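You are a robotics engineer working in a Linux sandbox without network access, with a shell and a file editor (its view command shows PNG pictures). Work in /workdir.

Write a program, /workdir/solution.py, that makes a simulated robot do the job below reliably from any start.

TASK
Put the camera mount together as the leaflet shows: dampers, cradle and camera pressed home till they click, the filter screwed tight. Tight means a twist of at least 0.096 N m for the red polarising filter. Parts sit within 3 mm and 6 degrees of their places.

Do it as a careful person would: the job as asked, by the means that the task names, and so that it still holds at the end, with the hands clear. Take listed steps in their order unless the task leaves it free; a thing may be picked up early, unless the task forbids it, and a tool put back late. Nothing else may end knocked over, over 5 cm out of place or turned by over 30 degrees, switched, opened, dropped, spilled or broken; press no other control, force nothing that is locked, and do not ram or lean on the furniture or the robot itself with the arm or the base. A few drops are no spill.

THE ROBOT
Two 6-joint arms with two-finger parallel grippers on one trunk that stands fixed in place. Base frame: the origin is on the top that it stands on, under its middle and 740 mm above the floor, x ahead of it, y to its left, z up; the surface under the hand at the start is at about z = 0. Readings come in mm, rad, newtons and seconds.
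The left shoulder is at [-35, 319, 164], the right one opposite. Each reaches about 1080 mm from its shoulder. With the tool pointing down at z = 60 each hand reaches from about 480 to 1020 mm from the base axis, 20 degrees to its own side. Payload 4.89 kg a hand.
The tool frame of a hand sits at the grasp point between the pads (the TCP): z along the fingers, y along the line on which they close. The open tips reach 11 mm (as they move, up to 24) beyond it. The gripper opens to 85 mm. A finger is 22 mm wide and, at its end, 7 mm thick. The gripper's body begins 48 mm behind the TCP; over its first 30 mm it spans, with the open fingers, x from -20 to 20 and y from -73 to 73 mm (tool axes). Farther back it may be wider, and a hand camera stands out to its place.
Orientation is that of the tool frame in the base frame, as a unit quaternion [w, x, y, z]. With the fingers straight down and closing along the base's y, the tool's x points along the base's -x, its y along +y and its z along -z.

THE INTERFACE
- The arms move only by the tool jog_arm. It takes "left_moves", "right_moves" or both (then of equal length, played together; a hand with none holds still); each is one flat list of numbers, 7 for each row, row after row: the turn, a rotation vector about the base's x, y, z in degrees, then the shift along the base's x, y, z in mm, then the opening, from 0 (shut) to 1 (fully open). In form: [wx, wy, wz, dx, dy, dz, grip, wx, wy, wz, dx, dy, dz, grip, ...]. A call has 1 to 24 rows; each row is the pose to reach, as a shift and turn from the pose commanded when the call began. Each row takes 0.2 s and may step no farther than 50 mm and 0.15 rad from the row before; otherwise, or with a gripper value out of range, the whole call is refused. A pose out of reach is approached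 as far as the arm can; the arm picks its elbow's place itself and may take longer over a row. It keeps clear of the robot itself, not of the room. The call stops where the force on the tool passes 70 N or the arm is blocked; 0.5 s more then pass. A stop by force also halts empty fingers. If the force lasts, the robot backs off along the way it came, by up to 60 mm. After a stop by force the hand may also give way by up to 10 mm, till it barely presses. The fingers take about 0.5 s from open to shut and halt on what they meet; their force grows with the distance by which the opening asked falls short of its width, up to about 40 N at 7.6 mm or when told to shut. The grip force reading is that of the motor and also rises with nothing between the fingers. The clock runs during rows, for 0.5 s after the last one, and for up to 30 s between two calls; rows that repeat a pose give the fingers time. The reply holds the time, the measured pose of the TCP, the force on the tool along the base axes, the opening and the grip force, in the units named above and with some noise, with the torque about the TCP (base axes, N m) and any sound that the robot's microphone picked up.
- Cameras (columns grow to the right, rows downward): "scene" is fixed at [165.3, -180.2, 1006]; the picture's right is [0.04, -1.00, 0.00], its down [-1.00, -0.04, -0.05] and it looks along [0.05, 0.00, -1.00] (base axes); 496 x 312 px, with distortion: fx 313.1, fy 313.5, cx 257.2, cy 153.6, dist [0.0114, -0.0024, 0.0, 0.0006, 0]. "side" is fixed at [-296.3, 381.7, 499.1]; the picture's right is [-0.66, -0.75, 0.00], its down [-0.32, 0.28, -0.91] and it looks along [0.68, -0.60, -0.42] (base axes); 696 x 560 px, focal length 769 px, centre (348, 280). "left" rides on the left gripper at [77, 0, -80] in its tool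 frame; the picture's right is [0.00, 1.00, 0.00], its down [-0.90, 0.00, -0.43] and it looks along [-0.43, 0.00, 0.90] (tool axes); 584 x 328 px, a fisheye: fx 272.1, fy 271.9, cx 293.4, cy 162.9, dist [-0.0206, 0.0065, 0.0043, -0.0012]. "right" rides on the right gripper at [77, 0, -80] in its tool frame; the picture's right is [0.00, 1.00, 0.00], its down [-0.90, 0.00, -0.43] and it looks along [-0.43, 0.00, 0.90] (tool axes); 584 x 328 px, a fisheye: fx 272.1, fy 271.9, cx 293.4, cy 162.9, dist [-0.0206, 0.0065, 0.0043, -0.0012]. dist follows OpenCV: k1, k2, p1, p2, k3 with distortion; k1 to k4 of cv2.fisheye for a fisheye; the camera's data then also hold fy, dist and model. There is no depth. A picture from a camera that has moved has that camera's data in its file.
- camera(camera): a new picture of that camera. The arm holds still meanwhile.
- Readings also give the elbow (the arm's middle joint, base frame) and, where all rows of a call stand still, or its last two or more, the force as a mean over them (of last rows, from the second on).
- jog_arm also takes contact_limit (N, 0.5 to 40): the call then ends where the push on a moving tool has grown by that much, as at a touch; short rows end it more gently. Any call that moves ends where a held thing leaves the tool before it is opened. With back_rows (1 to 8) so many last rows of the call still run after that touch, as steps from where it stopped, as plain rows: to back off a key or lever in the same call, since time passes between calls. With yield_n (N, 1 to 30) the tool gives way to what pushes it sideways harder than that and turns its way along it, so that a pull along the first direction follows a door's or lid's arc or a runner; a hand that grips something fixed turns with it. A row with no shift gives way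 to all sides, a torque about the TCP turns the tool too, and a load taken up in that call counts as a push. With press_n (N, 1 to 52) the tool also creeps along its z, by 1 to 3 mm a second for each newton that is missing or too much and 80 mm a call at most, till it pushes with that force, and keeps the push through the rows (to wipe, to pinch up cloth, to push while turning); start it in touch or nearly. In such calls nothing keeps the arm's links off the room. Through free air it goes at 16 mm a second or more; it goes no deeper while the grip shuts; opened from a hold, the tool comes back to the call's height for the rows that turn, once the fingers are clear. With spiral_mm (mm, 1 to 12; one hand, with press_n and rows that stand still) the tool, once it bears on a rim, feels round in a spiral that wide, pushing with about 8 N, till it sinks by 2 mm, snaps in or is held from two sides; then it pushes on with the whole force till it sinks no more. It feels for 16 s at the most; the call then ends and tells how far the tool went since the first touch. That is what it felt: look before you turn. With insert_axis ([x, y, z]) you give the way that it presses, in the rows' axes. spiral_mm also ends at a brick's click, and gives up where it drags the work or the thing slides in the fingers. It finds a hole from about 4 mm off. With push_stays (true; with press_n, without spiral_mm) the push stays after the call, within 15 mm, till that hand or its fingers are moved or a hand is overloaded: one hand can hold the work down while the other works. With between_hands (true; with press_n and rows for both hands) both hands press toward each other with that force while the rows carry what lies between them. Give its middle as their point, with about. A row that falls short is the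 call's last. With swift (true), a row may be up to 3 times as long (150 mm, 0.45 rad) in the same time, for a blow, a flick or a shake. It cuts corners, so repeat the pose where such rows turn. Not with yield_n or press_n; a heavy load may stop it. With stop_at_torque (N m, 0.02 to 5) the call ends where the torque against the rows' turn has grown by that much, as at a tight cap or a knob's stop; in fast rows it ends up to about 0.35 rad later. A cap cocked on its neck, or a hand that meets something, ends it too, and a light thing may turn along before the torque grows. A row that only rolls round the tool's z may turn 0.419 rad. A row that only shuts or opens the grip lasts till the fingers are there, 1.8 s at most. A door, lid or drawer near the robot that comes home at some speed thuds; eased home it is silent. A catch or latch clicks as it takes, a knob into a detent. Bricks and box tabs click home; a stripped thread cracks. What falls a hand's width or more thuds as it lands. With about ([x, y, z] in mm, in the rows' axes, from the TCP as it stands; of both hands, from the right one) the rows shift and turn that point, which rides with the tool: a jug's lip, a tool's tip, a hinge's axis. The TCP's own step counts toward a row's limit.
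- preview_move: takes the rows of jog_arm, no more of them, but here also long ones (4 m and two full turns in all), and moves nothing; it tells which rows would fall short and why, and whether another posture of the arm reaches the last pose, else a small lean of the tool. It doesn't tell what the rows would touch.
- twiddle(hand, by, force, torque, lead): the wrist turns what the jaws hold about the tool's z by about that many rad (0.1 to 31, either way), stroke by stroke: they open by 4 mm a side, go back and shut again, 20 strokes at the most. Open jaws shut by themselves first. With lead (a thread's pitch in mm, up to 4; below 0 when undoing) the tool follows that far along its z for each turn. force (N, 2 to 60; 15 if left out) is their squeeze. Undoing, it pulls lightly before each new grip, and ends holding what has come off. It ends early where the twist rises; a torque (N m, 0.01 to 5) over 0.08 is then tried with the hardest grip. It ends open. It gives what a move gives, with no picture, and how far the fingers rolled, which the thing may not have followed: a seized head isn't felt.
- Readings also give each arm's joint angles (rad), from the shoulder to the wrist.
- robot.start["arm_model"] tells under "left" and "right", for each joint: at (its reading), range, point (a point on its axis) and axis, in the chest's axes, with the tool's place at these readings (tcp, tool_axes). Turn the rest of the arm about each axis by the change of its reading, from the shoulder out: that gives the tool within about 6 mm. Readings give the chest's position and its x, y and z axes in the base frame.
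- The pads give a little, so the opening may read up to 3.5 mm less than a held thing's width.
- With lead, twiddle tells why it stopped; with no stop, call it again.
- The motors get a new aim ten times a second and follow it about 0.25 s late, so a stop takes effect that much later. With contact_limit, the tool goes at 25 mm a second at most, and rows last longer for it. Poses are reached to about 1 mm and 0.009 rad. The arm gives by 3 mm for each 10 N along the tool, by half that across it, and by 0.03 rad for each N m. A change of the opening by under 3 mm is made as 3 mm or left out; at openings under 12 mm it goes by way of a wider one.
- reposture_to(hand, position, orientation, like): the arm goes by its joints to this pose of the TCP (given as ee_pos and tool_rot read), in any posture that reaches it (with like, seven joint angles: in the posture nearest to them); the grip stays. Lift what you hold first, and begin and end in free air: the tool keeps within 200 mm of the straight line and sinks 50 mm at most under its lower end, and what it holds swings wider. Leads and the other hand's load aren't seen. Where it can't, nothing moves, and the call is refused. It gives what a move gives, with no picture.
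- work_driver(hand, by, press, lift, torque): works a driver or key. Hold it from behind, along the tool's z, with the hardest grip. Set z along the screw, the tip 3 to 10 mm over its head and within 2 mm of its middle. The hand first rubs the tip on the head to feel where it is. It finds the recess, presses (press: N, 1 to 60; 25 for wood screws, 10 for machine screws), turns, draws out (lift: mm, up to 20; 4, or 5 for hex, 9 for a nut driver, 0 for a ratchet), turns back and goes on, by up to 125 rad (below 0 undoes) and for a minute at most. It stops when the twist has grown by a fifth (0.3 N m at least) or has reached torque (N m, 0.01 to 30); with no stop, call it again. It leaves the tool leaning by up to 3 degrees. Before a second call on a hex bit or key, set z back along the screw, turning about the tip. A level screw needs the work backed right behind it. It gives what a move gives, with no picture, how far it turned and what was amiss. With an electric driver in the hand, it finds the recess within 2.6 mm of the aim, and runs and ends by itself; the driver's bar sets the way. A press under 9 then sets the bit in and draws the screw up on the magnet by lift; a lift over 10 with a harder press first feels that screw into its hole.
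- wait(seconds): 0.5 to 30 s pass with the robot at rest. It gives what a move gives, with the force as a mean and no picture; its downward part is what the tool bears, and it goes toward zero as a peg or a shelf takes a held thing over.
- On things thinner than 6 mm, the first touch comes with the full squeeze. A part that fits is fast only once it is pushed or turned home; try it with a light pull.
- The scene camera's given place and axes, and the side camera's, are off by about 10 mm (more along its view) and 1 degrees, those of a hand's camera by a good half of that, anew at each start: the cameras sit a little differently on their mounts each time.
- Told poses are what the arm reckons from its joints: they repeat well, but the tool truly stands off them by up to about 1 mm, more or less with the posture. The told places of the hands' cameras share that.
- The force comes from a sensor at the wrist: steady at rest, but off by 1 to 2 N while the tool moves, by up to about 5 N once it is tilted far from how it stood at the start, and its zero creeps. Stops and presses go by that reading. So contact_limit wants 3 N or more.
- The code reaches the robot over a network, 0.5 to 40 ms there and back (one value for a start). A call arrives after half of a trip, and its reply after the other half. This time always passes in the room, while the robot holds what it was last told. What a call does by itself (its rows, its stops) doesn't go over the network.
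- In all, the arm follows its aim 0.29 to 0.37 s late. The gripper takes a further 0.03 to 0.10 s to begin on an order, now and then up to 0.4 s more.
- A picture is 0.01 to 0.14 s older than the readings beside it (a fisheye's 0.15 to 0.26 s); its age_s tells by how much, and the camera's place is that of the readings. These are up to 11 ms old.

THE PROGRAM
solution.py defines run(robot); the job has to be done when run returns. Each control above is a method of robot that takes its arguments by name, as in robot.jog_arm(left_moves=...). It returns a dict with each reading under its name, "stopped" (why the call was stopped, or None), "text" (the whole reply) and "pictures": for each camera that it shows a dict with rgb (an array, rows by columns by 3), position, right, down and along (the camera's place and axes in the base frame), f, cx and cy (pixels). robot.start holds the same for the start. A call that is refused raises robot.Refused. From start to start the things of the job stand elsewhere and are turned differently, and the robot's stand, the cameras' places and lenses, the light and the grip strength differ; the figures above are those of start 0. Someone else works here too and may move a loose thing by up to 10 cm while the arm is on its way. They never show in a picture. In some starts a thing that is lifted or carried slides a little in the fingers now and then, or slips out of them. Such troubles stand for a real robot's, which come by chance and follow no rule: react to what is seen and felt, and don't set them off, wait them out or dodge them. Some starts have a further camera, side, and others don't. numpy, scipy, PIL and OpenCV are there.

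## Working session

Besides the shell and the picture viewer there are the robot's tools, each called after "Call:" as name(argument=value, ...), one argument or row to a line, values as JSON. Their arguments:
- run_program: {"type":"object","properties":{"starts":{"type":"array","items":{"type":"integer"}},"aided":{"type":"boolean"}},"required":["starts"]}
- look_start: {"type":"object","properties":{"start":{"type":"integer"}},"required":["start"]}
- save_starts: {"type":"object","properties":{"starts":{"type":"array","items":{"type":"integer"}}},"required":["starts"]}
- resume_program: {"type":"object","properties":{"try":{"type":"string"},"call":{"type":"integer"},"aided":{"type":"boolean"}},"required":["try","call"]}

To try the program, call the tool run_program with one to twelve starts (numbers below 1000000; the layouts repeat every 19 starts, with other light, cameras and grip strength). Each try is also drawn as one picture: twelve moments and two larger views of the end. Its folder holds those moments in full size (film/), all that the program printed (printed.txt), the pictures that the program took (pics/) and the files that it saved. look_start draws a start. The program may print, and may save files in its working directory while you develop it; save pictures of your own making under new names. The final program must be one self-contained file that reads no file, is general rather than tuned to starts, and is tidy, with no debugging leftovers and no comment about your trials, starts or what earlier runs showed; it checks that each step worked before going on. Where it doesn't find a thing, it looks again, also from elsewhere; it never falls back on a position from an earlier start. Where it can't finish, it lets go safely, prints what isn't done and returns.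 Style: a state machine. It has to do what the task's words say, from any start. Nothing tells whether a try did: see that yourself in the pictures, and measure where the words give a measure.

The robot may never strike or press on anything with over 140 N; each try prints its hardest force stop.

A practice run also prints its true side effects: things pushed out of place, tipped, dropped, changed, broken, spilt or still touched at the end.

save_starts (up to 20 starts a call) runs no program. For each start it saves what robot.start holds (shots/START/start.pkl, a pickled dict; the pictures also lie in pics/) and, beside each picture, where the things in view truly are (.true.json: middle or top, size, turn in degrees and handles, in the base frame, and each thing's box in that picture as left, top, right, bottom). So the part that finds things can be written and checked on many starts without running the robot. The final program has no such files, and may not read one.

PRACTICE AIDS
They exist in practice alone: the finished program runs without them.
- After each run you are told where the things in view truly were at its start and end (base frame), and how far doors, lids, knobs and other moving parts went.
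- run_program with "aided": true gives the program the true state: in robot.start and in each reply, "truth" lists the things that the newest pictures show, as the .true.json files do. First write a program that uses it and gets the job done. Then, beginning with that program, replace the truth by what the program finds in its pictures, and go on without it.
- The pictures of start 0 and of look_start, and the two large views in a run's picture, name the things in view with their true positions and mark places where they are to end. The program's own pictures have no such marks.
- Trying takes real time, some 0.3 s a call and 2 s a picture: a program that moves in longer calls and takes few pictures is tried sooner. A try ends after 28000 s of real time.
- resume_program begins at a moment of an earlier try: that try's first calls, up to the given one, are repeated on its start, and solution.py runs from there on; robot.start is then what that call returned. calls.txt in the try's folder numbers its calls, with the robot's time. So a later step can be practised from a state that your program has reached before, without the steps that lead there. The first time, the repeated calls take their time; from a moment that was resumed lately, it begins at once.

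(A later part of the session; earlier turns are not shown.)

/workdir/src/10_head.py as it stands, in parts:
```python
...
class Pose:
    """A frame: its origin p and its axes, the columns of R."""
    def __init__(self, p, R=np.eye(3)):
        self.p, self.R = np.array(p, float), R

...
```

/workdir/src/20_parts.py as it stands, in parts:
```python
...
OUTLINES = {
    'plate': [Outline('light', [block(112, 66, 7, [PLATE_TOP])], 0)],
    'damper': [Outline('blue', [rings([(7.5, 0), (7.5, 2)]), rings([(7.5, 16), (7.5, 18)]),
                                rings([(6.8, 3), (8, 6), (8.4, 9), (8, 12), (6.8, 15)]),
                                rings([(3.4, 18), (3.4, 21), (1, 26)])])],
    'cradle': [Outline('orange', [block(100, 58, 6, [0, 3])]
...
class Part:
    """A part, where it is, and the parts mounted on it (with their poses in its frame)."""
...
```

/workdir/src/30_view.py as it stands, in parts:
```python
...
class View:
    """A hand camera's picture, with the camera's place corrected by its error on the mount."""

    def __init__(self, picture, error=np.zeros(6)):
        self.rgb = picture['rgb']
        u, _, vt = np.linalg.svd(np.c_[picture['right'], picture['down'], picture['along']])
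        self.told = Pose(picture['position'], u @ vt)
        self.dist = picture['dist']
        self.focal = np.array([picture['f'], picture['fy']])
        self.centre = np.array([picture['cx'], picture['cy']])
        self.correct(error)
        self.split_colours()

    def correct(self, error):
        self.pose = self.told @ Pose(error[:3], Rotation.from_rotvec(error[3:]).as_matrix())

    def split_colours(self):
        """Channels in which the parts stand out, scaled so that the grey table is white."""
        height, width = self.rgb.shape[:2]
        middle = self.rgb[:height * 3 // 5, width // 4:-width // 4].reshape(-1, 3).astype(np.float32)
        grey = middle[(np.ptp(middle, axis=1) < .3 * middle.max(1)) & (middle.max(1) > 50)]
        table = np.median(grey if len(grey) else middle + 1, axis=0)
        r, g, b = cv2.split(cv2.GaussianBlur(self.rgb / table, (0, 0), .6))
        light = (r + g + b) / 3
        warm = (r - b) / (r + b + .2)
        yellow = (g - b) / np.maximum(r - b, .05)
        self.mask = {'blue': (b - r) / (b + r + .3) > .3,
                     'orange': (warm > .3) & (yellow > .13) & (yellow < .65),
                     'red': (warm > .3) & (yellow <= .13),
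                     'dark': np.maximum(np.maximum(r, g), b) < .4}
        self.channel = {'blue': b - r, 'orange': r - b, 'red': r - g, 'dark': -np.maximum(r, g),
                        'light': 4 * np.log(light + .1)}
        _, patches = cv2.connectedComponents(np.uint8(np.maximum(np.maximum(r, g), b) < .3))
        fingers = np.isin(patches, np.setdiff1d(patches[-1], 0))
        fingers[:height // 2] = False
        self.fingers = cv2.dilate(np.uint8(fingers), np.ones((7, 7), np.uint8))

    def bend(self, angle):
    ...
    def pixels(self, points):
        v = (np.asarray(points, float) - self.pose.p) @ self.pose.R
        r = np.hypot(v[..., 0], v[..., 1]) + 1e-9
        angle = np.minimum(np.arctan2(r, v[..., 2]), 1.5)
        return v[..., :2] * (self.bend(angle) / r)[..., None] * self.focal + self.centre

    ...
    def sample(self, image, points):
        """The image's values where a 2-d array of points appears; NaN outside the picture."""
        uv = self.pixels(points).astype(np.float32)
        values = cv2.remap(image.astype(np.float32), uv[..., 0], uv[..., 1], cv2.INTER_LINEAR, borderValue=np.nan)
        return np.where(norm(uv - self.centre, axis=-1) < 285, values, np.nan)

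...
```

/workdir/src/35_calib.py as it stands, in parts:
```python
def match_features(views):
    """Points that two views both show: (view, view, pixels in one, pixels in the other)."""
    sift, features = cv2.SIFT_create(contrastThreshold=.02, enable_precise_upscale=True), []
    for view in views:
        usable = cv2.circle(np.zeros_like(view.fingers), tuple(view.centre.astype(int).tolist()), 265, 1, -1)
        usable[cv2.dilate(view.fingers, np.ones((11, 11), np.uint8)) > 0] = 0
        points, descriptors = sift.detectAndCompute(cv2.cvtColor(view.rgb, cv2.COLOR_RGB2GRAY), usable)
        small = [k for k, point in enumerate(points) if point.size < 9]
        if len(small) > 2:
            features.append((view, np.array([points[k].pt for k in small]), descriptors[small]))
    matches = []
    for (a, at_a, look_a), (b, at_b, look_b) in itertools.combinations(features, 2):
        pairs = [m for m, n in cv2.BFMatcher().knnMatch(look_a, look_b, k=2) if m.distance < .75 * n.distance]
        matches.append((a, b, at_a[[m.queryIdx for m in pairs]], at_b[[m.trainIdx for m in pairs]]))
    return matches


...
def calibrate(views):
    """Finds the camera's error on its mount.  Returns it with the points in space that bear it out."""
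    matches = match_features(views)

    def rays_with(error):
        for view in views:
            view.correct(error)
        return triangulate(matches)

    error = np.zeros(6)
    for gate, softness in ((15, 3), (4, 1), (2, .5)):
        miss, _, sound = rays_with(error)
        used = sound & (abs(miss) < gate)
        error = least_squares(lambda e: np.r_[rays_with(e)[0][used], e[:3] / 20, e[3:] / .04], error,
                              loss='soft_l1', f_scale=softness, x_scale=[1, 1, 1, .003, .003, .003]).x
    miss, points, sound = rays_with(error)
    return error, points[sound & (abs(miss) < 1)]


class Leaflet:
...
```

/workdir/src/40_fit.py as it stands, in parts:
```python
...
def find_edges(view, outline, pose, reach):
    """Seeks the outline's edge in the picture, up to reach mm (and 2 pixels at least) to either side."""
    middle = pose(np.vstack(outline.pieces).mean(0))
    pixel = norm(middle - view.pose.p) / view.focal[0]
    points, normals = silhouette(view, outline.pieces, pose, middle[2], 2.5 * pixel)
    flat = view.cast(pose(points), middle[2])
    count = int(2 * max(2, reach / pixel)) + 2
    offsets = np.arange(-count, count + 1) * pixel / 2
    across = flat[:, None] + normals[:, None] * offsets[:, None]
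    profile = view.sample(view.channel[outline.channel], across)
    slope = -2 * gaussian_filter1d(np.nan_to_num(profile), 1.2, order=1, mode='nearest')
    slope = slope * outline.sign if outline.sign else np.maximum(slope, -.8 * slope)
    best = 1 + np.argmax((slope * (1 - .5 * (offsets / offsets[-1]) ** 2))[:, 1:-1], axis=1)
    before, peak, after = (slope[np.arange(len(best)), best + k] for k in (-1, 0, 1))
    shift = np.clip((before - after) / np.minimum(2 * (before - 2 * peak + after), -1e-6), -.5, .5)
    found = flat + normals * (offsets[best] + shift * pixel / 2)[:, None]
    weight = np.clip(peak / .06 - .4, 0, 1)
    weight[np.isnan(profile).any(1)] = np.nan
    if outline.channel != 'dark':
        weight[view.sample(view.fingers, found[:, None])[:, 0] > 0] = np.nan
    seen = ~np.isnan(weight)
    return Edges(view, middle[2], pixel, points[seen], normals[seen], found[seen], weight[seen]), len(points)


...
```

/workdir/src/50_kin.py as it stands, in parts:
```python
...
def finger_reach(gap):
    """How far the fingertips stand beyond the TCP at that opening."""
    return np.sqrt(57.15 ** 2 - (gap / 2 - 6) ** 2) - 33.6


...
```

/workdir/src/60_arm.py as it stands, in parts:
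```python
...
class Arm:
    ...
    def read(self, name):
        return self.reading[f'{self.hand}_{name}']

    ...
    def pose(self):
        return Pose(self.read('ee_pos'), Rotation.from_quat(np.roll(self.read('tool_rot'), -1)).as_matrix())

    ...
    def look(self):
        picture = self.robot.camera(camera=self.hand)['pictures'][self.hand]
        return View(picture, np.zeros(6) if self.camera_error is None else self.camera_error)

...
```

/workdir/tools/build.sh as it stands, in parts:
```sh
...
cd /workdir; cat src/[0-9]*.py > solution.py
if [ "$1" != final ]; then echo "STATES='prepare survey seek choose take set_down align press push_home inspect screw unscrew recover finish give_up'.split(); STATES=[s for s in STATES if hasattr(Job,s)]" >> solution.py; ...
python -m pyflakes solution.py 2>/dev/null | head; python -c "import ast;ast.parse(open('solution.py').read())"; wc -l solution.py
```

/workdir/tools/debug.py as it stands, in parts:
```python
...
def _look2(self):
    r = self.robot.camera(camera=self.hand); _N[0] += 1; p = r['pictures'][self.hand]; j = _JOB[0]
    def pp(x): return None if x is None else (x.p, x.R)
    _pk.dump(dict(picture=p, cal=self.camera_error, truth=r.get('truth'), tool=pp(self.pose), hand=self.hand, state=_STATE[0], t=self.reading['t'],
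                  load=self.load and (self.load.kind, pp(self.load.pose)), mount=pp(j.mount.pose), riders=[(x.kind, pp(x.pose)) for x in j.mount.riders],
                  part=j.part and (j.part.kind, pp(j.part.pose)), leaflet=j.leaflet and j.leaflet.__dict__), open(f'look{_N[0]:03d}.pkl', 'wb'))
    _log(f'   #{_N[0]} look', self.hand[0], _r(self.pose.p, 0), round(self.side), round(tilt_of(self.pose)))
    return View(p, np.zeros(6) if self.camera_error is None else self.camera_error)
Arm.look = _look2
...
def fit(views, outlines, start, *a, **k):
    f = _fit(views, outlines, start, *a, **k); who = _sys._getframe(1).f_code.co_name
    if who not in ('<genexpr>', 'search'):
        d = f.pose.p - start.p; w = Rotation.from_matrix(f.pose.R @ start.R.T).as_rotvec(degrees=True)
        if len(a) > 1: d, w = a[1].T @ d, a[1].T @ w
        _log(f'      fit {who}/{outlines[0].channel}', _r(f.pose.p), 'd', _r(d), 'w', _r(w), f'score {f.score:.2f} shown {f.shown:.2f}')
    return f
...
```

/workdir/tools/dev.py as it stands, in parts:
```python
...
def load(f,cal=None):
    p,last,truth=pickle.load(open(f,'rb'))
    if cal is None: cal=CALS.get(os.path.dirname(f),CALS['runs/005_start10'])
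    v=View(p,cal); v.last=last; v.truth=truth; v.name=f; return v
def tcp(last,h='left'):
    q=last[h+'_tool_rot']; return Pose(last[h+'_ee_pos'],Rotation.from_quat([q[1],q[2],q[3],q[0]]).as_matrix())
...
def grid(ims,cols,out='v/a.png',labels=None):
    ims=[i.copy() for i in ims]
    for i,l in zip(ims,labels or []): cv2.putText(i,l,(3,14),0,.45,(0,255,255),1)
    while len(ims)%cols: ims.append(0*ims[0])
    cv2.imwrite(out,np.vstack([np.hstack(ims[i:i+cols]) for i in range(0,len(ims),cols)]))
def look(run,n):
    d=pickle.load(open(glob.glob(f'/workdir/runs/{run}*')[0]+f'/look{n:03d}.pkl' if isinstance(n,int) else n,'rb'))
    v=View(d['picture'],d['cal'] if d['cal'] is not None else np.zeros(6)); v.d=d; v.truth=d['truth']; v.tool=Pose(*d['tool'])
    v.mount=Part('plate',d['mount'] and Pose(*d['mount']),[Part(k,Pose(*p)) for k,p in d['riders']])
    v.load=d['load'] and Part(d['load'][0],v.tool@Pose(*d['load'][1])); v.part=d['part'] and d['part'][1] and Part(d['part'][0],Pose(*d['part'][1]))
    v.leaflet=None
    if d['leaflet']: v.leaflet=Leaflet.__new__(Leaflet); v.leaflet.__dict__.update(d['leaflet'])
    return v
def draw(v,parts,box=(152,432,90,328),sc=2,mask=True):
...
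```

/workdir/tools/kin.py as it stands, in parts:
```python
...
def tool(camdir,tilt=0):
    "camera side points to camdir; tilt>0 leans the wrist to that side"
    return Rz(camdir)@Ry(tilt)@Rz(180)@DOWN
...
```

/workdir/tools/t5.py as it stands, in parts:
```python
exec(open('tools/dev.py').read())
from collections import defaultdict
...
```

View /workdir/v/a.png

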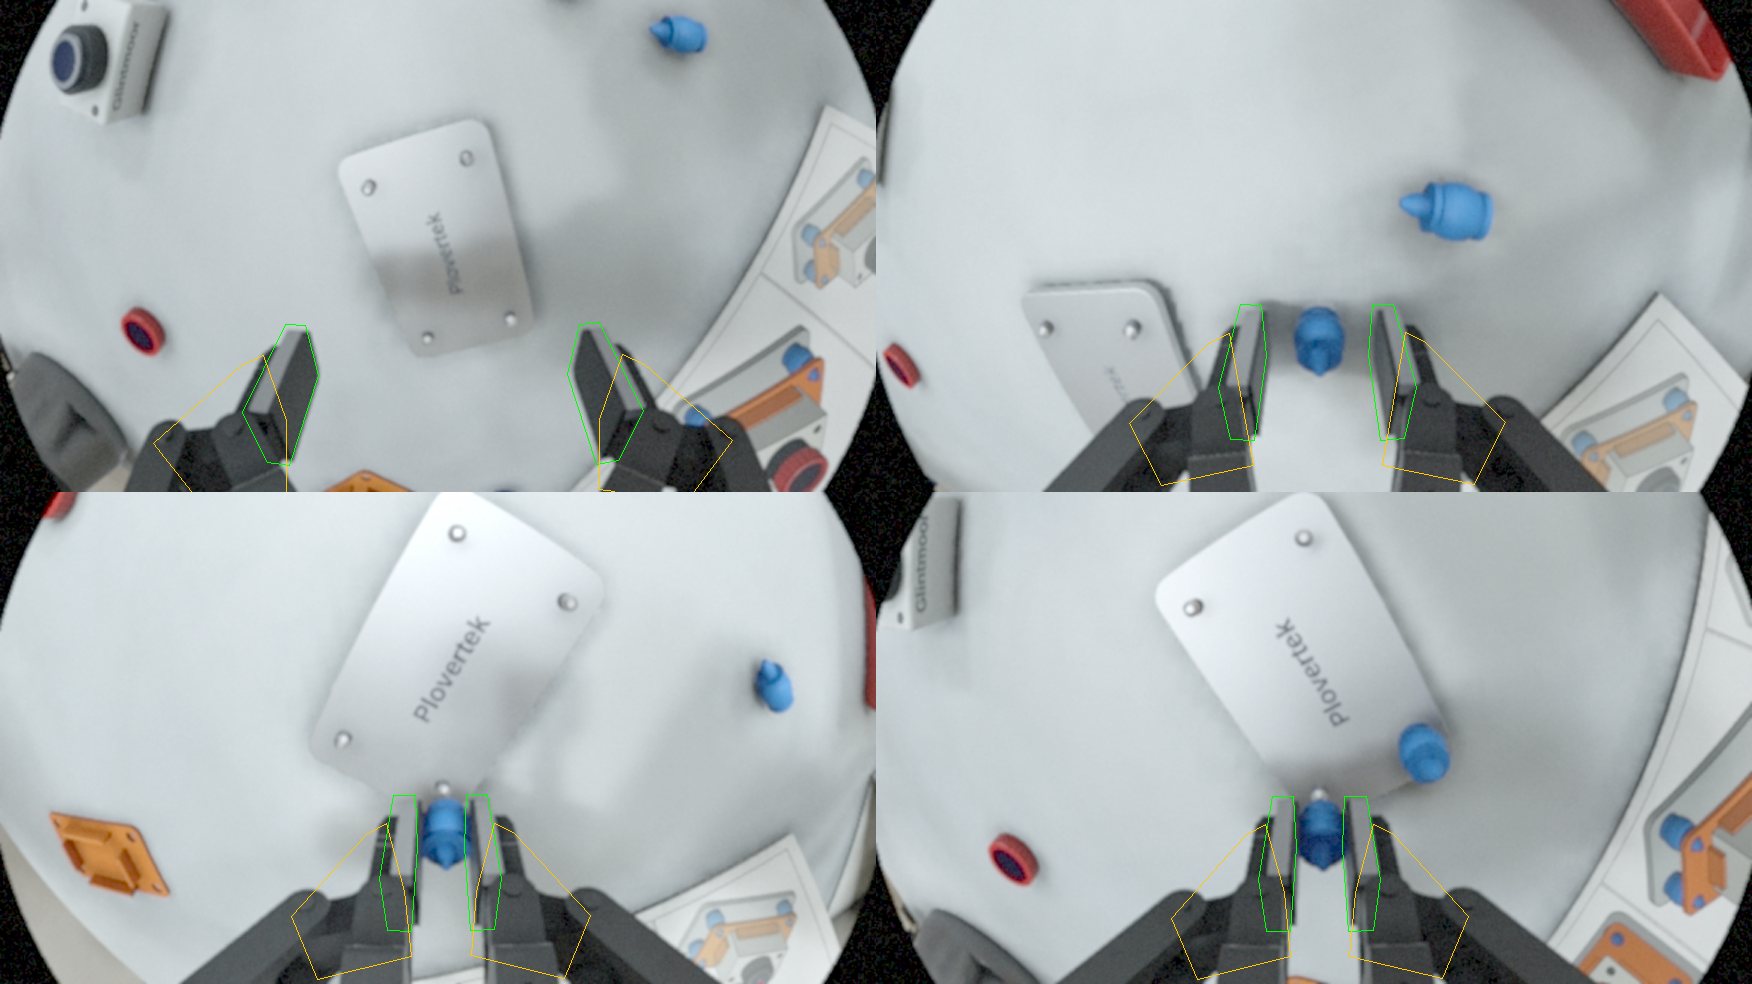

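```bash
cd /workdir && cat > /tmp/e.py <<'E'
import sys; sys.path.insert(0,'tools'); from sub import sub
sub('''    def __init__(self, picture, error=np.zeros(6)):
        self.rgb = picture['rgb']
''','''    def __init__(self, picture, tool, gap, error):
        self.rgb, self.tool, self.gap = picture['rgb'], tool, gap
''','''        self.correct(error)
        self.split_colours()
''','''        self.correct(error)
        self.split_colours()
        self.mask_fingers()
''','''        _, patches = cv2.connectedComponents(np.uint8(np.maximum(np.maximum(r, g), b) < .3))
        fingers = np.isin(patches, np.setdiff1d(patches[-1], 0))
        fingers[:height // 2] = False
        self.fingers = cv2.dilate(np.uint8(fingers), np.ones((7, 7), np.uint8))
''','''
    def mask_fingers(self):
        half, tip = self.gap / 2, finger_reach(self.gap)
        pad = [(11, half + y, tip - z) for y, z in ((0, 0), (7, 0), (13, 6), (14, 38), (0, 38))]
        links = [(14, half - 1, tip - 33), (14, half + 28, tip - 35), (20, 16, -75), (20, 75, -75)]
        fingers = np.zeros(self.rgb.shape[:2], np.uint8)
        for piece, side in itertools.product((pad, links), (-1, 1)):
            corners = self.tool(np.vstack([np.array(piece) * [face, side, 1] for face in (-1, 1)]))
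            cv2.fillConvexPoly(fingers, cv2.convexHull(self.pixels(corners).round().astype(np.int32)), 1)
        self.fingers = cv2.dilate(fingers, np.ones((5, 5), np.uint8))
''','''        return View(picture, np.zeros(6) if self.camera_error is None else self.camera_error)''',
'''        error = np.zeros(6) if self.camera_error is None else self.camera_error
        return View(picture, self.pose, self.read('finger_gap'), error)''',
'''    miss, points, sound = rays_with(error)
''','''    miss, points, sound = rays_with(error)
    for view in views:
        view.mask_fingers()
''','''cv2.dilate(view.fingers, np.ones((11, 11), np.uint8))''','''cv2.dilate(view.fingers, np.ones((35, 35), np.uint8))''',
'''    if outline.channel != 'dark':
        weight[view.sample(view.fingers, found[:, None])[:, 0] > 0] = np.nan
''','''    weight[view.sample(view.fingers, found[:, None])[:, 0] > 0] = np.nan
''')
import re
s=open('tools/dev.py').read()
s=s.replace("v=View(p,cal);","v=View(p,tcp(last),last['left_finger_gap'],cal);")
s=s.replace("v=View(d['picture'],d['cal'] if","v=View(d['picture'],Pose(*d['tool']),d.get('gap',gap),d['cal'] if").replace("def look(run,n):","def look(run,n,gap=85):")
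open('tools/dev.py','w').write(s)
s=open('tools/debug.py').read()
s=s.replace("return View(p, np.zeros(6)","return View(p, self.pose, self.read('finger_gap'), np.zeros(6)").replace("hand=self.hand, state","hand=self.hand, gap=self.read('finger_gap'), state")
open('tools/debug.py','w').write(s)
E
python /tmp/e.py; cat > /tmp/a.py <<'E'
exec(open('tools/dev.py').read())
ims=[]
for n,gap in ((39,36),(55,36),(60,16.6),(81,36),(102,16.6),(149,16.6)):
    v=look('015',n,gap)
    p=v.load or v.part
    c=v.pixels(p.middle).astype(int); print(n,'b-r',v.channel['blue'][c[1]-12:c[1]+13:4,c[0]].round(2), 'noise',v.channel['blue'][20:60,250:300].std().round(3))
    f=fit([v],OUTLINES['damper'],p.pose,(4,1,.5,0,.01,.01),v.tool.R) if v.load else fit([v],OUTLINES['damper'],p.pose)
    print(f.score,f.shown,(v.tool.R.T@(f.pose.p-p.pose.p)).round(1))
    ims.append(draw(v,[Part('damper',f.pose)],box=(200,390,150,328),sc=3))
grid(ims,3)
E
python /tmp/a.py
```

```text
39 b-r [0.58 0.61 0.61 0.48 0.54 0.95 1.  ] noise 0.099
0.5858687327609903 1.0 [ 0.9  0.2 -0.3]
55 b-r [0.67 0.72 0.64 0.38 0.39 0.55 0.55] noise 0.006
0.6493240808224364 1.0 [-0.6  0.6 -0. ]
60 b-r [0.67 0.75 0.74 0.56 0.5  0.47 0.49] noise 0.045
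0.4413124971376409 0.5666666666666667 [-1.2  1.4 -0.1]
81 b-r [0.48 0.42 0.34 0.37 0.39 0.42 0.45] noise 0.005
0.3045505899802581 1.0 [ 2.1 -0.4 -0.7]
102 b-r [0.55 0.55 0.53 0.33 0.2  0.25 0.3 ] noise 0.011
0.3627027177799335 0.5238095238095238 [-1.1  0.5 -0. ]
149 b-r [0.49 0.51 0.53 0.37 0.2  0.23 0.3 ] noise 0.01
0.33519477418970434 0.5384615384615384 [-1.4  0.9  0. ]
```

View /workdir/v/a.png

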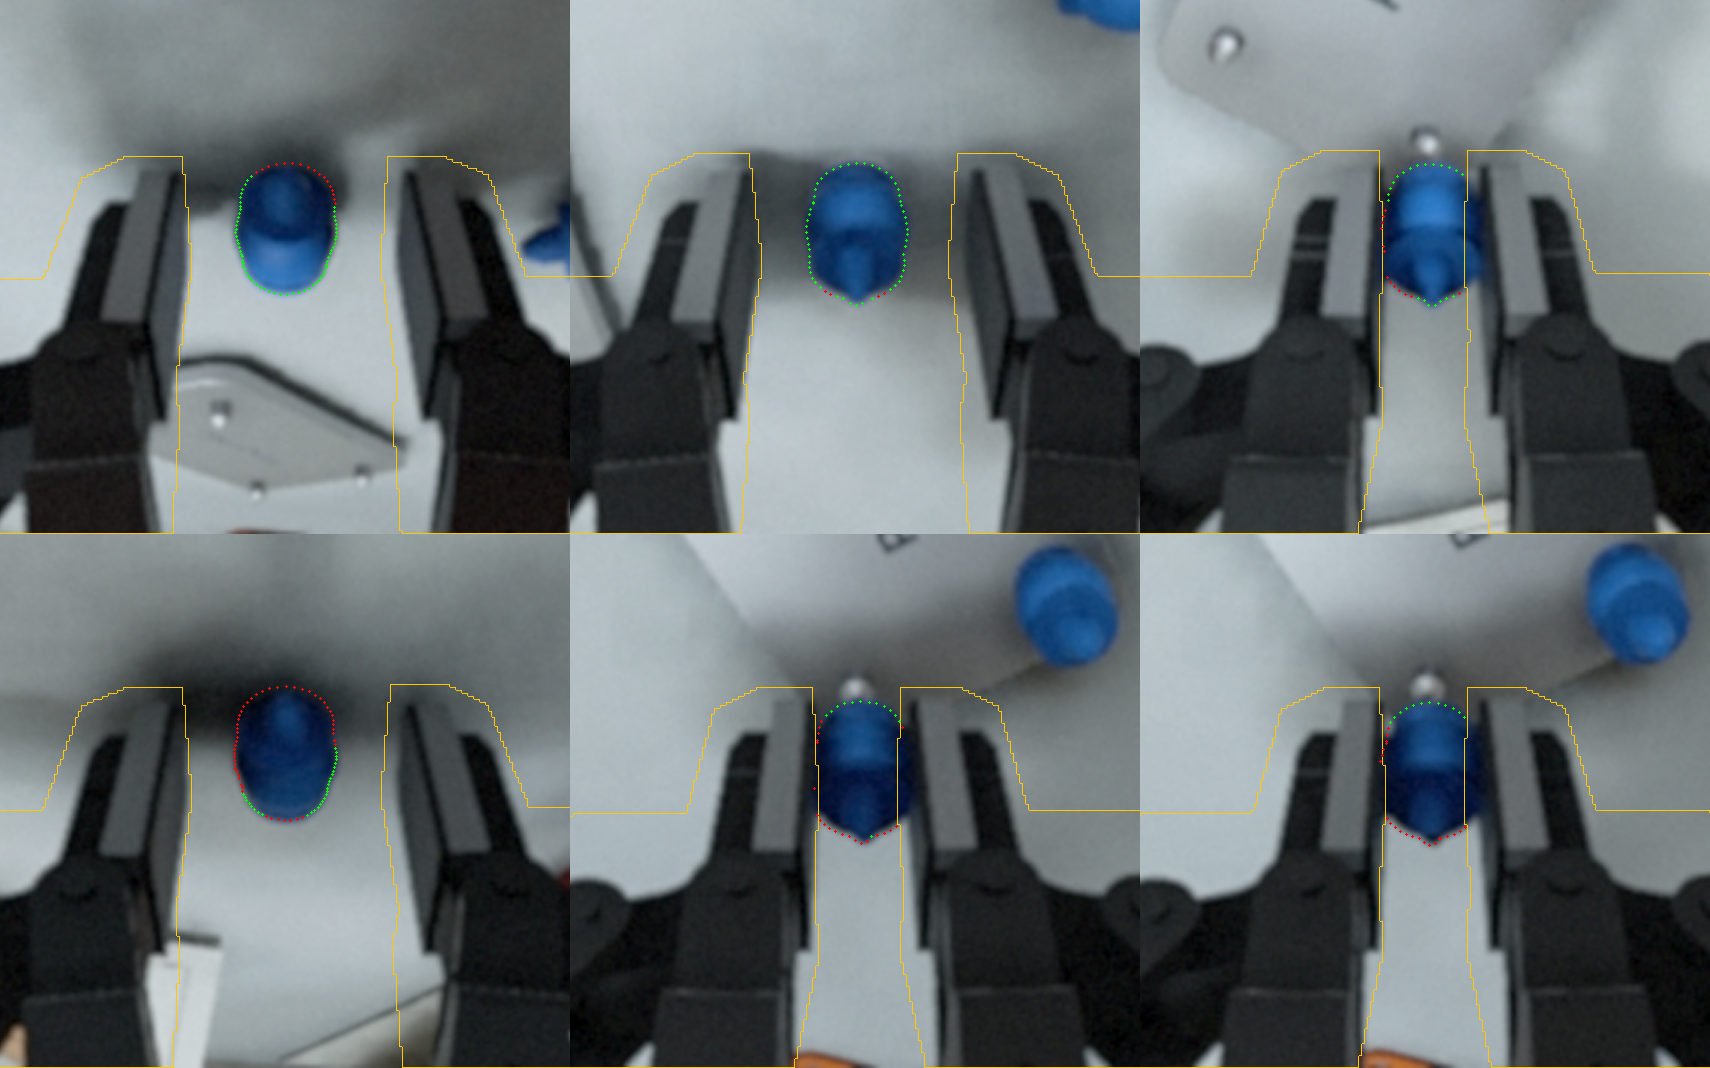

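```bash
cd /workdir && cat tools/t3.py; cat > /tmp/e.py <<'E'
import sys; sys.path.insert(0,'tools'); from sub import sub
sub('''        warm = (r - b) / (r + b + .2)
        yellow = (g - b) / np.maximum(r - b, .05)
        self.mask = {'blue': (b - r) / (b + r + .3) > .3,
                     'orange': (warm > .3) & (yellow > .13) & (yellow < .65),
                     'red': (warm > .3) & (yellow <= .13),
                     'dark': np.maximum(np.maximum(r, g), b) < .4}
        self.channel = {'blue': b - r, 'orange': r - b, 'red': r - g, 'dark': -np.maximum(r, g),
                        'light': 4 * np.log(light + .1)}
''','''        warm = (r - b) / (r + b + .3)
        yellow = (g - b) / np.maximum(r - b, .05)
        self.mask = {'blue': warm < -.3,
                     'orange': (warm > .28) & (yellow > .13) & (yellow < .65),
                     'red': (warm > .28) & (yellow <= .13),
                     'dark': np.maximum(np.maximum(r, g), b) < .4}
        self.channel = {'blue': -1.6 * warm, 'orange': 1.6 * warm, 'red': 1.6 * (r - g) / (r + g + .3),
                        'dark': -.7 * np.log(np.maximum(r, g) + .25), 'light': 4 * np.log(light + .1)}
''')
E
python tools/t3.py > /tmp/before.txt 2>&1; python /tmp/e.py; python /tmp/a.py; python tools/t3.py > /tmp/after.txt 2>&1; cut -c1-250 /tmp/before.txt; echo;  cut -c1-250 /tmp/after.txt
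```

```text
exec(open('tools/dev.py').read())
for k in CLUES: CLUES[k]=CLUES[k]._replace(score=.2)
def judge(finds,kind,truth):
    T=[truepose(t)[1] for t in truth if t['name'].endswith(kind)]; out=[]
    for f in finds:
        P=min(T,key=lambda p:apart(p.p,f.pose.p)) if T else Pose([0,0,0]); d=apart(P.p,f.pose.p)
        a=np.degrees(np.arccos(np.clip(P.R[:,2]@f.pose.R[:,2],-1,1))) if kind=='damper' else 0 if kind=='filter' else abs((P.yaw-f.pose.yaw+90)%180-90)
        out.append(f'{f.score:.2f}'+('' if d<3 and a<6 else f'(X)' if d>25 else f'(d{d:.0f} a{a:.0f})'))
    return f'{kind[:3]} '+' '.join(out)
LEAF={}
for d in sorted(CALS):
    vs=[load(f,np.zeros(6)) for f in sorted(glob.glob(d+'/cal?.pkl'))]; truth=json.load(open(d+'/truth.json'))
    t=time.time(); e,pts=calibrate(vs); L=Leaflet(pts); t1=time.time()-t; LEAF[d]=L
    lt=[t for t in truth if t['name']=='camera mount leaflet'][0]; P=Pose([*lt['centre'][:2],0],turn('z',lt['yaw']+90))
    print(d[9:],(e-CALS[d])[:3].round(1),len(pts),len(L.points),L.distance(P([[-99.5,-150,0],[-99.5,150,0],[15.9,0,200]])).round(1),round(L.right_end-P([0,-210,0])[1]),end=' | ')
    t=time.time(); print(*[judge(search(vs,L,k),k,truth) for k in CLUES],f't {t1:.1f} {time.time()-t:.1f}',sep=' | ')
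pickle.dump(LEAF,open('v/leaf.pkl','wb'))
39 b-r [0.9  0.87 0.92 0.93 1.01 0.82 0.81] noise 0.115
0.5106750313056132 1.0 [ 2.   0.3 -0.7]
55 b-r [0.92 0.92 0.88 0.89 0.88 0.92 0.92] noise 0.004
0.6514749922562658 1.0 [ 0.7  0.6 -0. ]
60 b-r [0.94 0.96 0.9  0.95 0.91 0.9  0.89] noise 0.024
0.6726575561053547 0.55 [-1.1  1.9  0.1]
81 b-r [0.89 0.86 0.81 0.82 0.84 0.83 0.88] noise 0.005
0.535793411654027 1.0 [ 2.4 -0.6 -0.9]
102 b-r [0.91 0.89 0.84 0.79 0.64 0.69 0.76] noise 0.007
0.5841281606610172 0.53125 [-0.2  1.5  0.1]
149 b-r [0.88 0.89 0.85 0.8  0.63 0.66 0.74] noise 0.006
0.5568229686942134 0.5396825396825397 [-0.5  1.8  0.1]
start0 [-0.3  0.1  0.7] 388 252 [-0.9  0.3  0.1] -14 | pla 0.70 0.30(X) 0.23(X) | dam 0.79 0.76 0.73 0.59 | cra 0.97 | cam 0.59 0.32(X) 0.31(X) | fil 0.80 0.23(X) | t 0.7 4.0
start1 [-0.  -0.5  0.3] 379 243 [-2.2 -1.8  0.1] -15 | pla 0.74 0.30(X) 0.21(X) | dam 0.75 0.68 0.64 0.60 | cra 0.87 | cam 0.73 0.35(X) 0.34(X) 0.34(X) | fil 0.66 0.26(X) 0.20(X) | t 0.6 3.5
start10 [-0.1  0.2  0.2] 366 211 [ 1.6 -0.6  1. ] -24 | pla 0.69 0.21(X) | dam 0.70 0.70(d19 a163) 0.64 0.59 | cra 0.80 | cam 0.65 0.32(X) 0.29(X) | fil 0.56 | t 0.6 3.8
start12 [-0.  -0.1 -0. ] 569 418 [-1.7 -0.7 -0.4] -26 | pla 0.70 0.26(X) 0.23(X) | dam 0.74 0.73 0.72 0.67(d12 a90) | cra 0.97 | cam 0.66 0.30(X) 0.26(X) 0.23(X) 0.20(X) | fil 0.69 0.26(X) 0.22(X) | t 0.8 3.7
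start14 [ 0.  0. -0.] 603 458 [-0.   0.7  0.1] -17 | pla 0.90 0.26(X) | dam 0.68 0.64 0.60 0.56 | cra 0.94 | cam 0.68 0.30(X) 0.24(X) | fil 0.72 0.24(X) 0.21(X) | t 0.6 3.7
start15 [ 0.   0.4 -0.4] 744 605 [-0.6 -1.4 -0.8] -34 | pla 0.74 0.34(X) | dam 0.75 0.75 0.71(d22 a161) 0.50 | cra 0.88 | cam 0.69 0.27(X) 0.22(X) | fil 0.72 0.28(X) 0.21(X) | t 0.6 3.6
start17 [ 0.3 -0.2 -0.3] 667 457 [-0.   1.6  0.2] -8 | pla 0.83 0.32(X) 0.21(X) | dam 0.79 0.75 0.69 0.66 | cra 0.93 | cam 0.62(d3 a0) 0.35(X) 0.28(X) 0.26(X) 0.21(X) | fil 0.82 | t 0.7 3.4
start18 [-0.   0.1 -0.4] 511 294 [ 1.6 -0.4 -0.3] -3 | pla 0.81 | dam 0.81 0.81 0.60 0.59 0.40(X) | cra 0.89 | cam 0.71 0.38(X) 0.24(X) | fil 0.78 | t 0.6 3.5
start25 [-0.1  0.5 -0.3] 723 540 [-0.   1.  -0.3] -17 | pla 0.87 0.25(X) | dam 0.75 0.69 0.69(d20 a161) 0.64 | cra 0.98 | cam 0.61 0.27(X) 0.22(X) | fil 0.80 0.26(X) 0.22(X) | t 0.6 4.0
start3 [0.1 0.  0.5] 331 176 [ 0.1  0.8 -1.2] -53 | pla 0.86 0.26(X) 0.22(X) 0.21(X) | dam 0.79 0.75 0.64 0.60 | cra 0.93 | cam 0.60 0.33(X) 0.29(X) 0.27(X) 0.21(X) | fil 0.81 0.24(X) | t 0.7 4.1
start7 [-0.3 -0.2  0.2] 319 203 [ 0.1 -0.8 -0.6] -8 | pla 0.93 0.28(X) 0.21(X) | dam 0.87 0.82 0.70 0.66 | cra 0.95 | cam 0.63 0.33(X) 0.27(X) | fil 0.87 0.25(X) 0.20(X) | t 0.9 4.9
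start9 [ 0.   0.2 -0.1] 669 503 [-0.7 -0.6 -1.2] -34 | pla 0.83 0.23(X) | dam 0.63 0.61 0.59 0.54 | cra 0.96 | cam 0.57 0.25(X) 0.25(X) | fil 0.71 0.25(X) | t 0.9 4.9

start0 [-0.3  0.1  0.7] 388 252 [-0.9  0.3  0.1] -14 | pla 0.70 0.30(X) 0.23(X) | dam 0.76 0.72 0.71 0.59 | cra 0.93 | cam 0.53 0.37(X) 0.33(X) | fil 0.48 0.22(X) 0.21(X) 0.20(X) | t 0.9 5.5
start1 [-0.  -0.5  0.3] 379 243 [-2.2 -1.8  0.1] -15 | pla 0.74 0.30(X) 0.21(X) | dam 0.72 0.70 0.65 0.60 | cra 0.74 | cam 0.71 0.36(X) 0.36(X) 0.34(X) | fil 0.44 0.23(X) 0.21(X) 0.21(X) | t 1.0 5.0
start10 [-0.1  0.2  0.2] 366 211 [ 1.6 -0.6  1. ] -24 | pla 0.69 0.21(X) | dam 0.64(d19 a166) 0.60 0.59 0.57 | cra 0.66 | cam 0.58 0.34(X) 0.33(X) | fil 0.35 0.22(X) 0.21(X) 0.21(X) | t 1.0 4.9
start12 [-0.  -0.1 -0. ] 569 418 [-1.7 -0.7 -0.4] -26 | pla 0.70 0.26(X) 0.23(X) | dam 0.77 0.74(d10 a90) 0.71 0.69 | cra 0.89 | cam 0.64 0.31(X) 0.28(X) 0.22(X) 0.20(X) | fil 0.53 0.27(X) 0.22(X) 0.21(X) 0.21(X) | t 1.0 5.3
start14 [ 0.  0. -0.] 603 458 [-0.   0.7  0.1] -17 | pla 0.90 0.26(X) | dam 0.66 0.64 0.61 0.57 | cra 0.82 | cam 0.59 0.31(X) 0.26(X) | fil 0.43 0.23(X) 0.21(X) | t 1.1 5.4
start15 [ 0.   0.4 -0.4] 744 605 [-0.6 -1.4 -0.8] -34 | pla 0.74 0.34(X) | dam 0.72(d21 a164) 0.69 0.68 0.54 | cra 0.74 | cam 0.66 0.28(X) 0.22(X) | fil 0.44 0.27(X) 0.21(X) 0.20(X) | t 1.1 5.3
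start17 [ 0.3 -0.2 -0.3] 667 457 [-0.   1.6  0.2] -8 | pla 0.83 0.32(X) 0.21(X) | dam 0.79 0.76 0.71 0.61 | cra 0.86 | cam 0.59(d4 a0) 0.36(X) 0.30(X) 0.29(X) 0.22(X) | fil 0.67 0.22(X) 0.21(X) | t 0.8 4.9
start18 [-0.   0.1 -0.4] 511 294 [ 1.6 -0.4 -0.3] -3 | pla 0.81 | dam 0.76 0.75 0.63 0.60 0.49(X) | cra 0.79 | cam 0.68 0.35(X) 0.23(X) | fil 0.49 0.22(X) | t 0.7 5.1
start25 [-0.1  0.5 -0.3] 723 540 [-0.   1.  -0.3] -17 | pla 0.87 0.25(X) | dam 0.77 0.73 0.73 0.62 | cra 0.87 | cam 0.55 0.31(X) 0.23(X) | fil 0.46 0.27(X) 0.21(X) 0.20(X) | t 1.1 5.4
start3 [0.1 0.  0.5] 331 176 [ 0.1  0.8 -1.2] -53 | pla 0.86 0.26(X) 0.22(X) 0.21(X) | dam 0.81 0.76 0.67 0.63 | cra 0.90 | cam 0.55 0.36(X) 0.33(X) 0.28(X) 0.22(X) | fil 0.49 0.21(X) 0.21(X) 0.21(X) | t 1.1 4.7
start7 [-0.3 -0.2  0.2] 319 203 [ 0.1 -0.8 -0.6] -8 | pla 0.93 0.28(X) 0.21(X) | dam 0.82 0.79 0.69 0.67 | cra 0.87 | cam 0.61 0.35(X) 0.29(X) | fil 0.62 0.23(X) 0.23(X) 0.23(X) | t 1.0 4.7
start9 [ 0.   0.2 -0.1] 669 503 [-0.7 -0.6 -1.2] -34 | pla 0.83 0.23(X) | dam 0.63 0.61 0.58 0.50 | cra 0.89 | cam 0.52 0.26(X) 0.25(X) | fil 0.46 0.25(X) 0.21(X) 0.20(X) 0.20(X) | t 1.1 5.5
```

View /workdir/v/a.png

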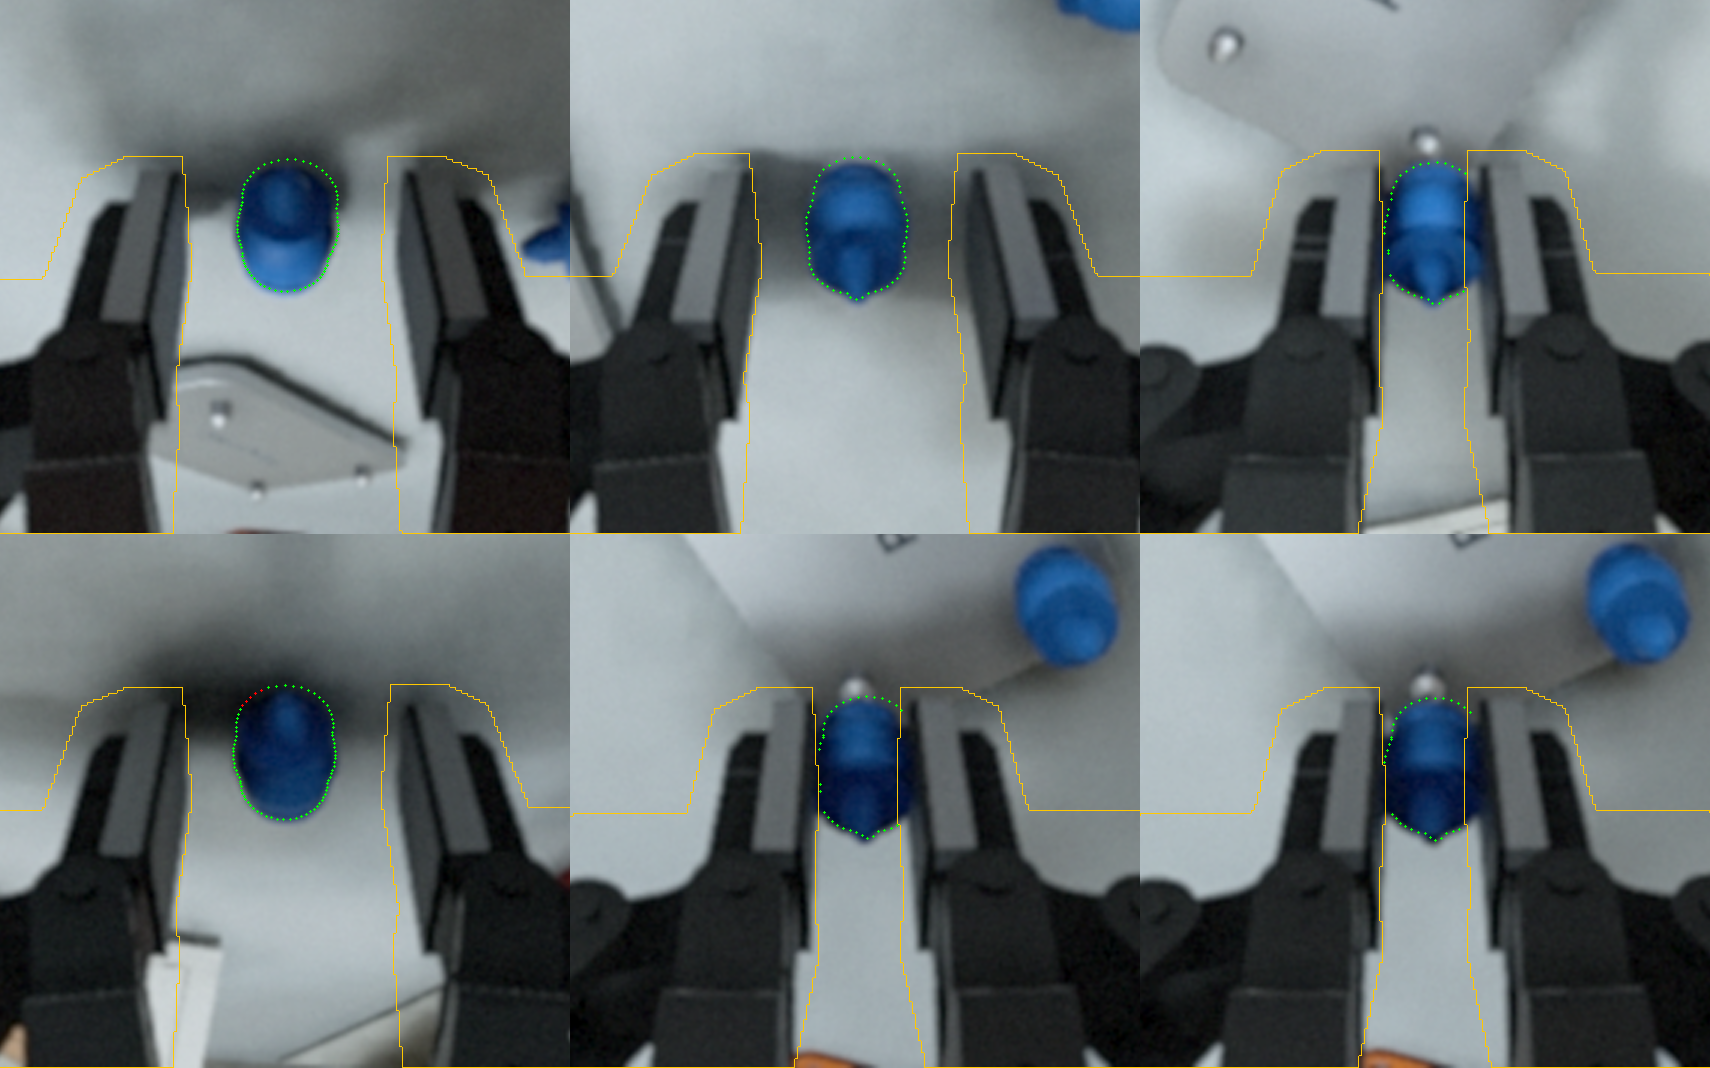

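```bash
cd /workdir && cat > /tmp/e.py <<'E'
import sys; sys.path.insert(0,'tools'); from sub import sub
sub('''        self.channel = {'blue': -1.6 * warm, 'orange': 1.6 * warm, 'red': 1.6 * (r - g) / (r + g + .3),
                        'dark': -.7 * np.log(np.maximum(r, g) + .25), 'light': 4 * np.log(light + .1)}
''','''        self.channel = {'blue': 1.3 * b - 1.8 * r, 'orange': 1.2 * r - 1.5 * b, 'red': 1.3 * r - 1.6 * g,
                        'dark': -1.3 * np.maximum(r, g), 'light': 4 * np.log(light + .1)}
''')
E
python /tmp/e.py; python /tmp/a.py; python tools/t3.py > /tmp/after.txt 2>&1;  cut -d'|' -f2- /tmp/after.txt
```

```text
39 b-r [0.72 0.74 0.76 0.61 0.69 1.09 1.14] noise 0.196
0.8076664950083635 1.0 [ 0.9  0.  -0.3]
55 b-r [0.83 0.88 0.78 0.49 0.5  0.68 0.69] noise 0.018
0.8514168273459947 1.0 [-0.2  0.6 -0. ]
60 b-r [0.83 0.92 0.89 0.71 0.63 0.59 0.62] noise 0.157
0.6812113060559449 0.5833333333333334 [-1.2  1.7  0.1]
81 b-r [0.61 0.53 0.43 0.47 0.5  0.52 0.56] noise 0.049
0.7224480638252098 1.0 [ 1.6 -0.2 -0.6]
102 b-r [0.69 0.68 0.64 0.42 0.26 0.32 0.38] noise 0.087
0.6569668672511186 0.5238095238095238 [-0.9  1.1  0.1]
149 b-r [0.61 0.63 0.65 0.46 0.26 0.3  0.37] noise 0.079
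0.7338227111053611 0.5384615384615384 [-1.1  1.5  0.2]
 pla 0.70 0.30(X) 0.23(X) | dam 0.90 0.87 0.82 0.69 | cra 0.98 | cam 0.60 0.32(X) 0.32(X) | fil 0.83 0.23(X) 0.20(X) | t 0.8 4.7
 pla 0.74 0.30(X) 0.21(X) | dam 0.88 0.86 0.70 0.66 | cra 0.89 | cam 0.73 0.36(X) 0.35(X) 0.33(X) 0.28(X) | fil 0.73 0.28(X) 0.23(X) 0.21(X) | t 0.8 4.7
 pla 0.69 0.21(X) | dam 0.80 0.80 0.76 0.71 | cra 0.83 | cam 0.65 0.32(X) 0.31(X) | fil 0.57 0.23(X) 0.22(X) 0.20(X) | t 0.8 4.1
 pla 0.70 0.26(X) 0.23(X) | dam 0.91 0.89 0.88 0.81 | cra 0.98 | cam 0.66 0.29(X) 0.29(X) 0.22(X) 0.20(X) | fil 0.77 0.27(X) 0.26(X) 0.23(X) 0.20(X) | t 0.9 4.4
 pla 0.90 0.26(X) | dam 0.81 0.74 0.74 0.64 | cra 0.94 | cam 0.68 0.30(X) 0.24(X) | fil 0.73 0.24(X) 0.22(X) | t 0.9 4.3
 pla 0.74 0.34(X) | dam 0.84 0.84(d4 a2) 0.81 0.63 | cra 0.90 | cam 0.69 0.27(X) 0.23(X) | fil 0.70 0.28(X) 0.24(X) | t 0.7 4.1
 pla 0.83 0.32(X) 0.21(X) | dam 0.88 0.86 0.77 0.73 | cra 0.95 | cam 0.62(d3 a0) 0.32(X) 0.28(X) 0.28(X) 0.21(X) | fil 0.85 0.22(X) 0.22(X) | t 0.8 4.6
 pla 0.81 | dam 0.91 0.90 0.66 0.65 0.44(X) | cra 0.93 | cam 0.71 0.38(X) 0.23(X) | fil 0.79 | t 0.8 4.3
 pla 0.87 0.25(X) | dam 0.88 0.87 0.84 0.78 | cra 0.98 | cam 0.62 0.29(X) 0.22(X) | fil 0.83 0.26(X) 0.24(X) 0.20(X) | t 0.8 4.5
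 pla 0.86 0.26(X) 0.22(X) 0.21(X) | dam 0.91 0.90 0.76 0.68 | cra 0.96 | cam 0.61 0.34(X) 0.30(X) 0.27(X) 0.21(X) | fil 0.84 0.25(X) 0.20(X) | t 0.7 4.4
 pla 0.93 0.28(X) 0.21(X) | dam 0.91 0.88 0.79 0.73 | cra 0.96 | cam 0.63 0.33(X) 0.28(X) | fil 0.87 0.25(X) 0.23(X) 0.23(X) | t 0.7 4.7
 pla 0.83 0.23(X) | dam 0.74 0.73 0.70 0.59 | cra 0.96 | cam 0.57 0.25(X) 0.25(X) | fil 0.66 0.25(X) 0.23(X) | t 1.1 5.0
```

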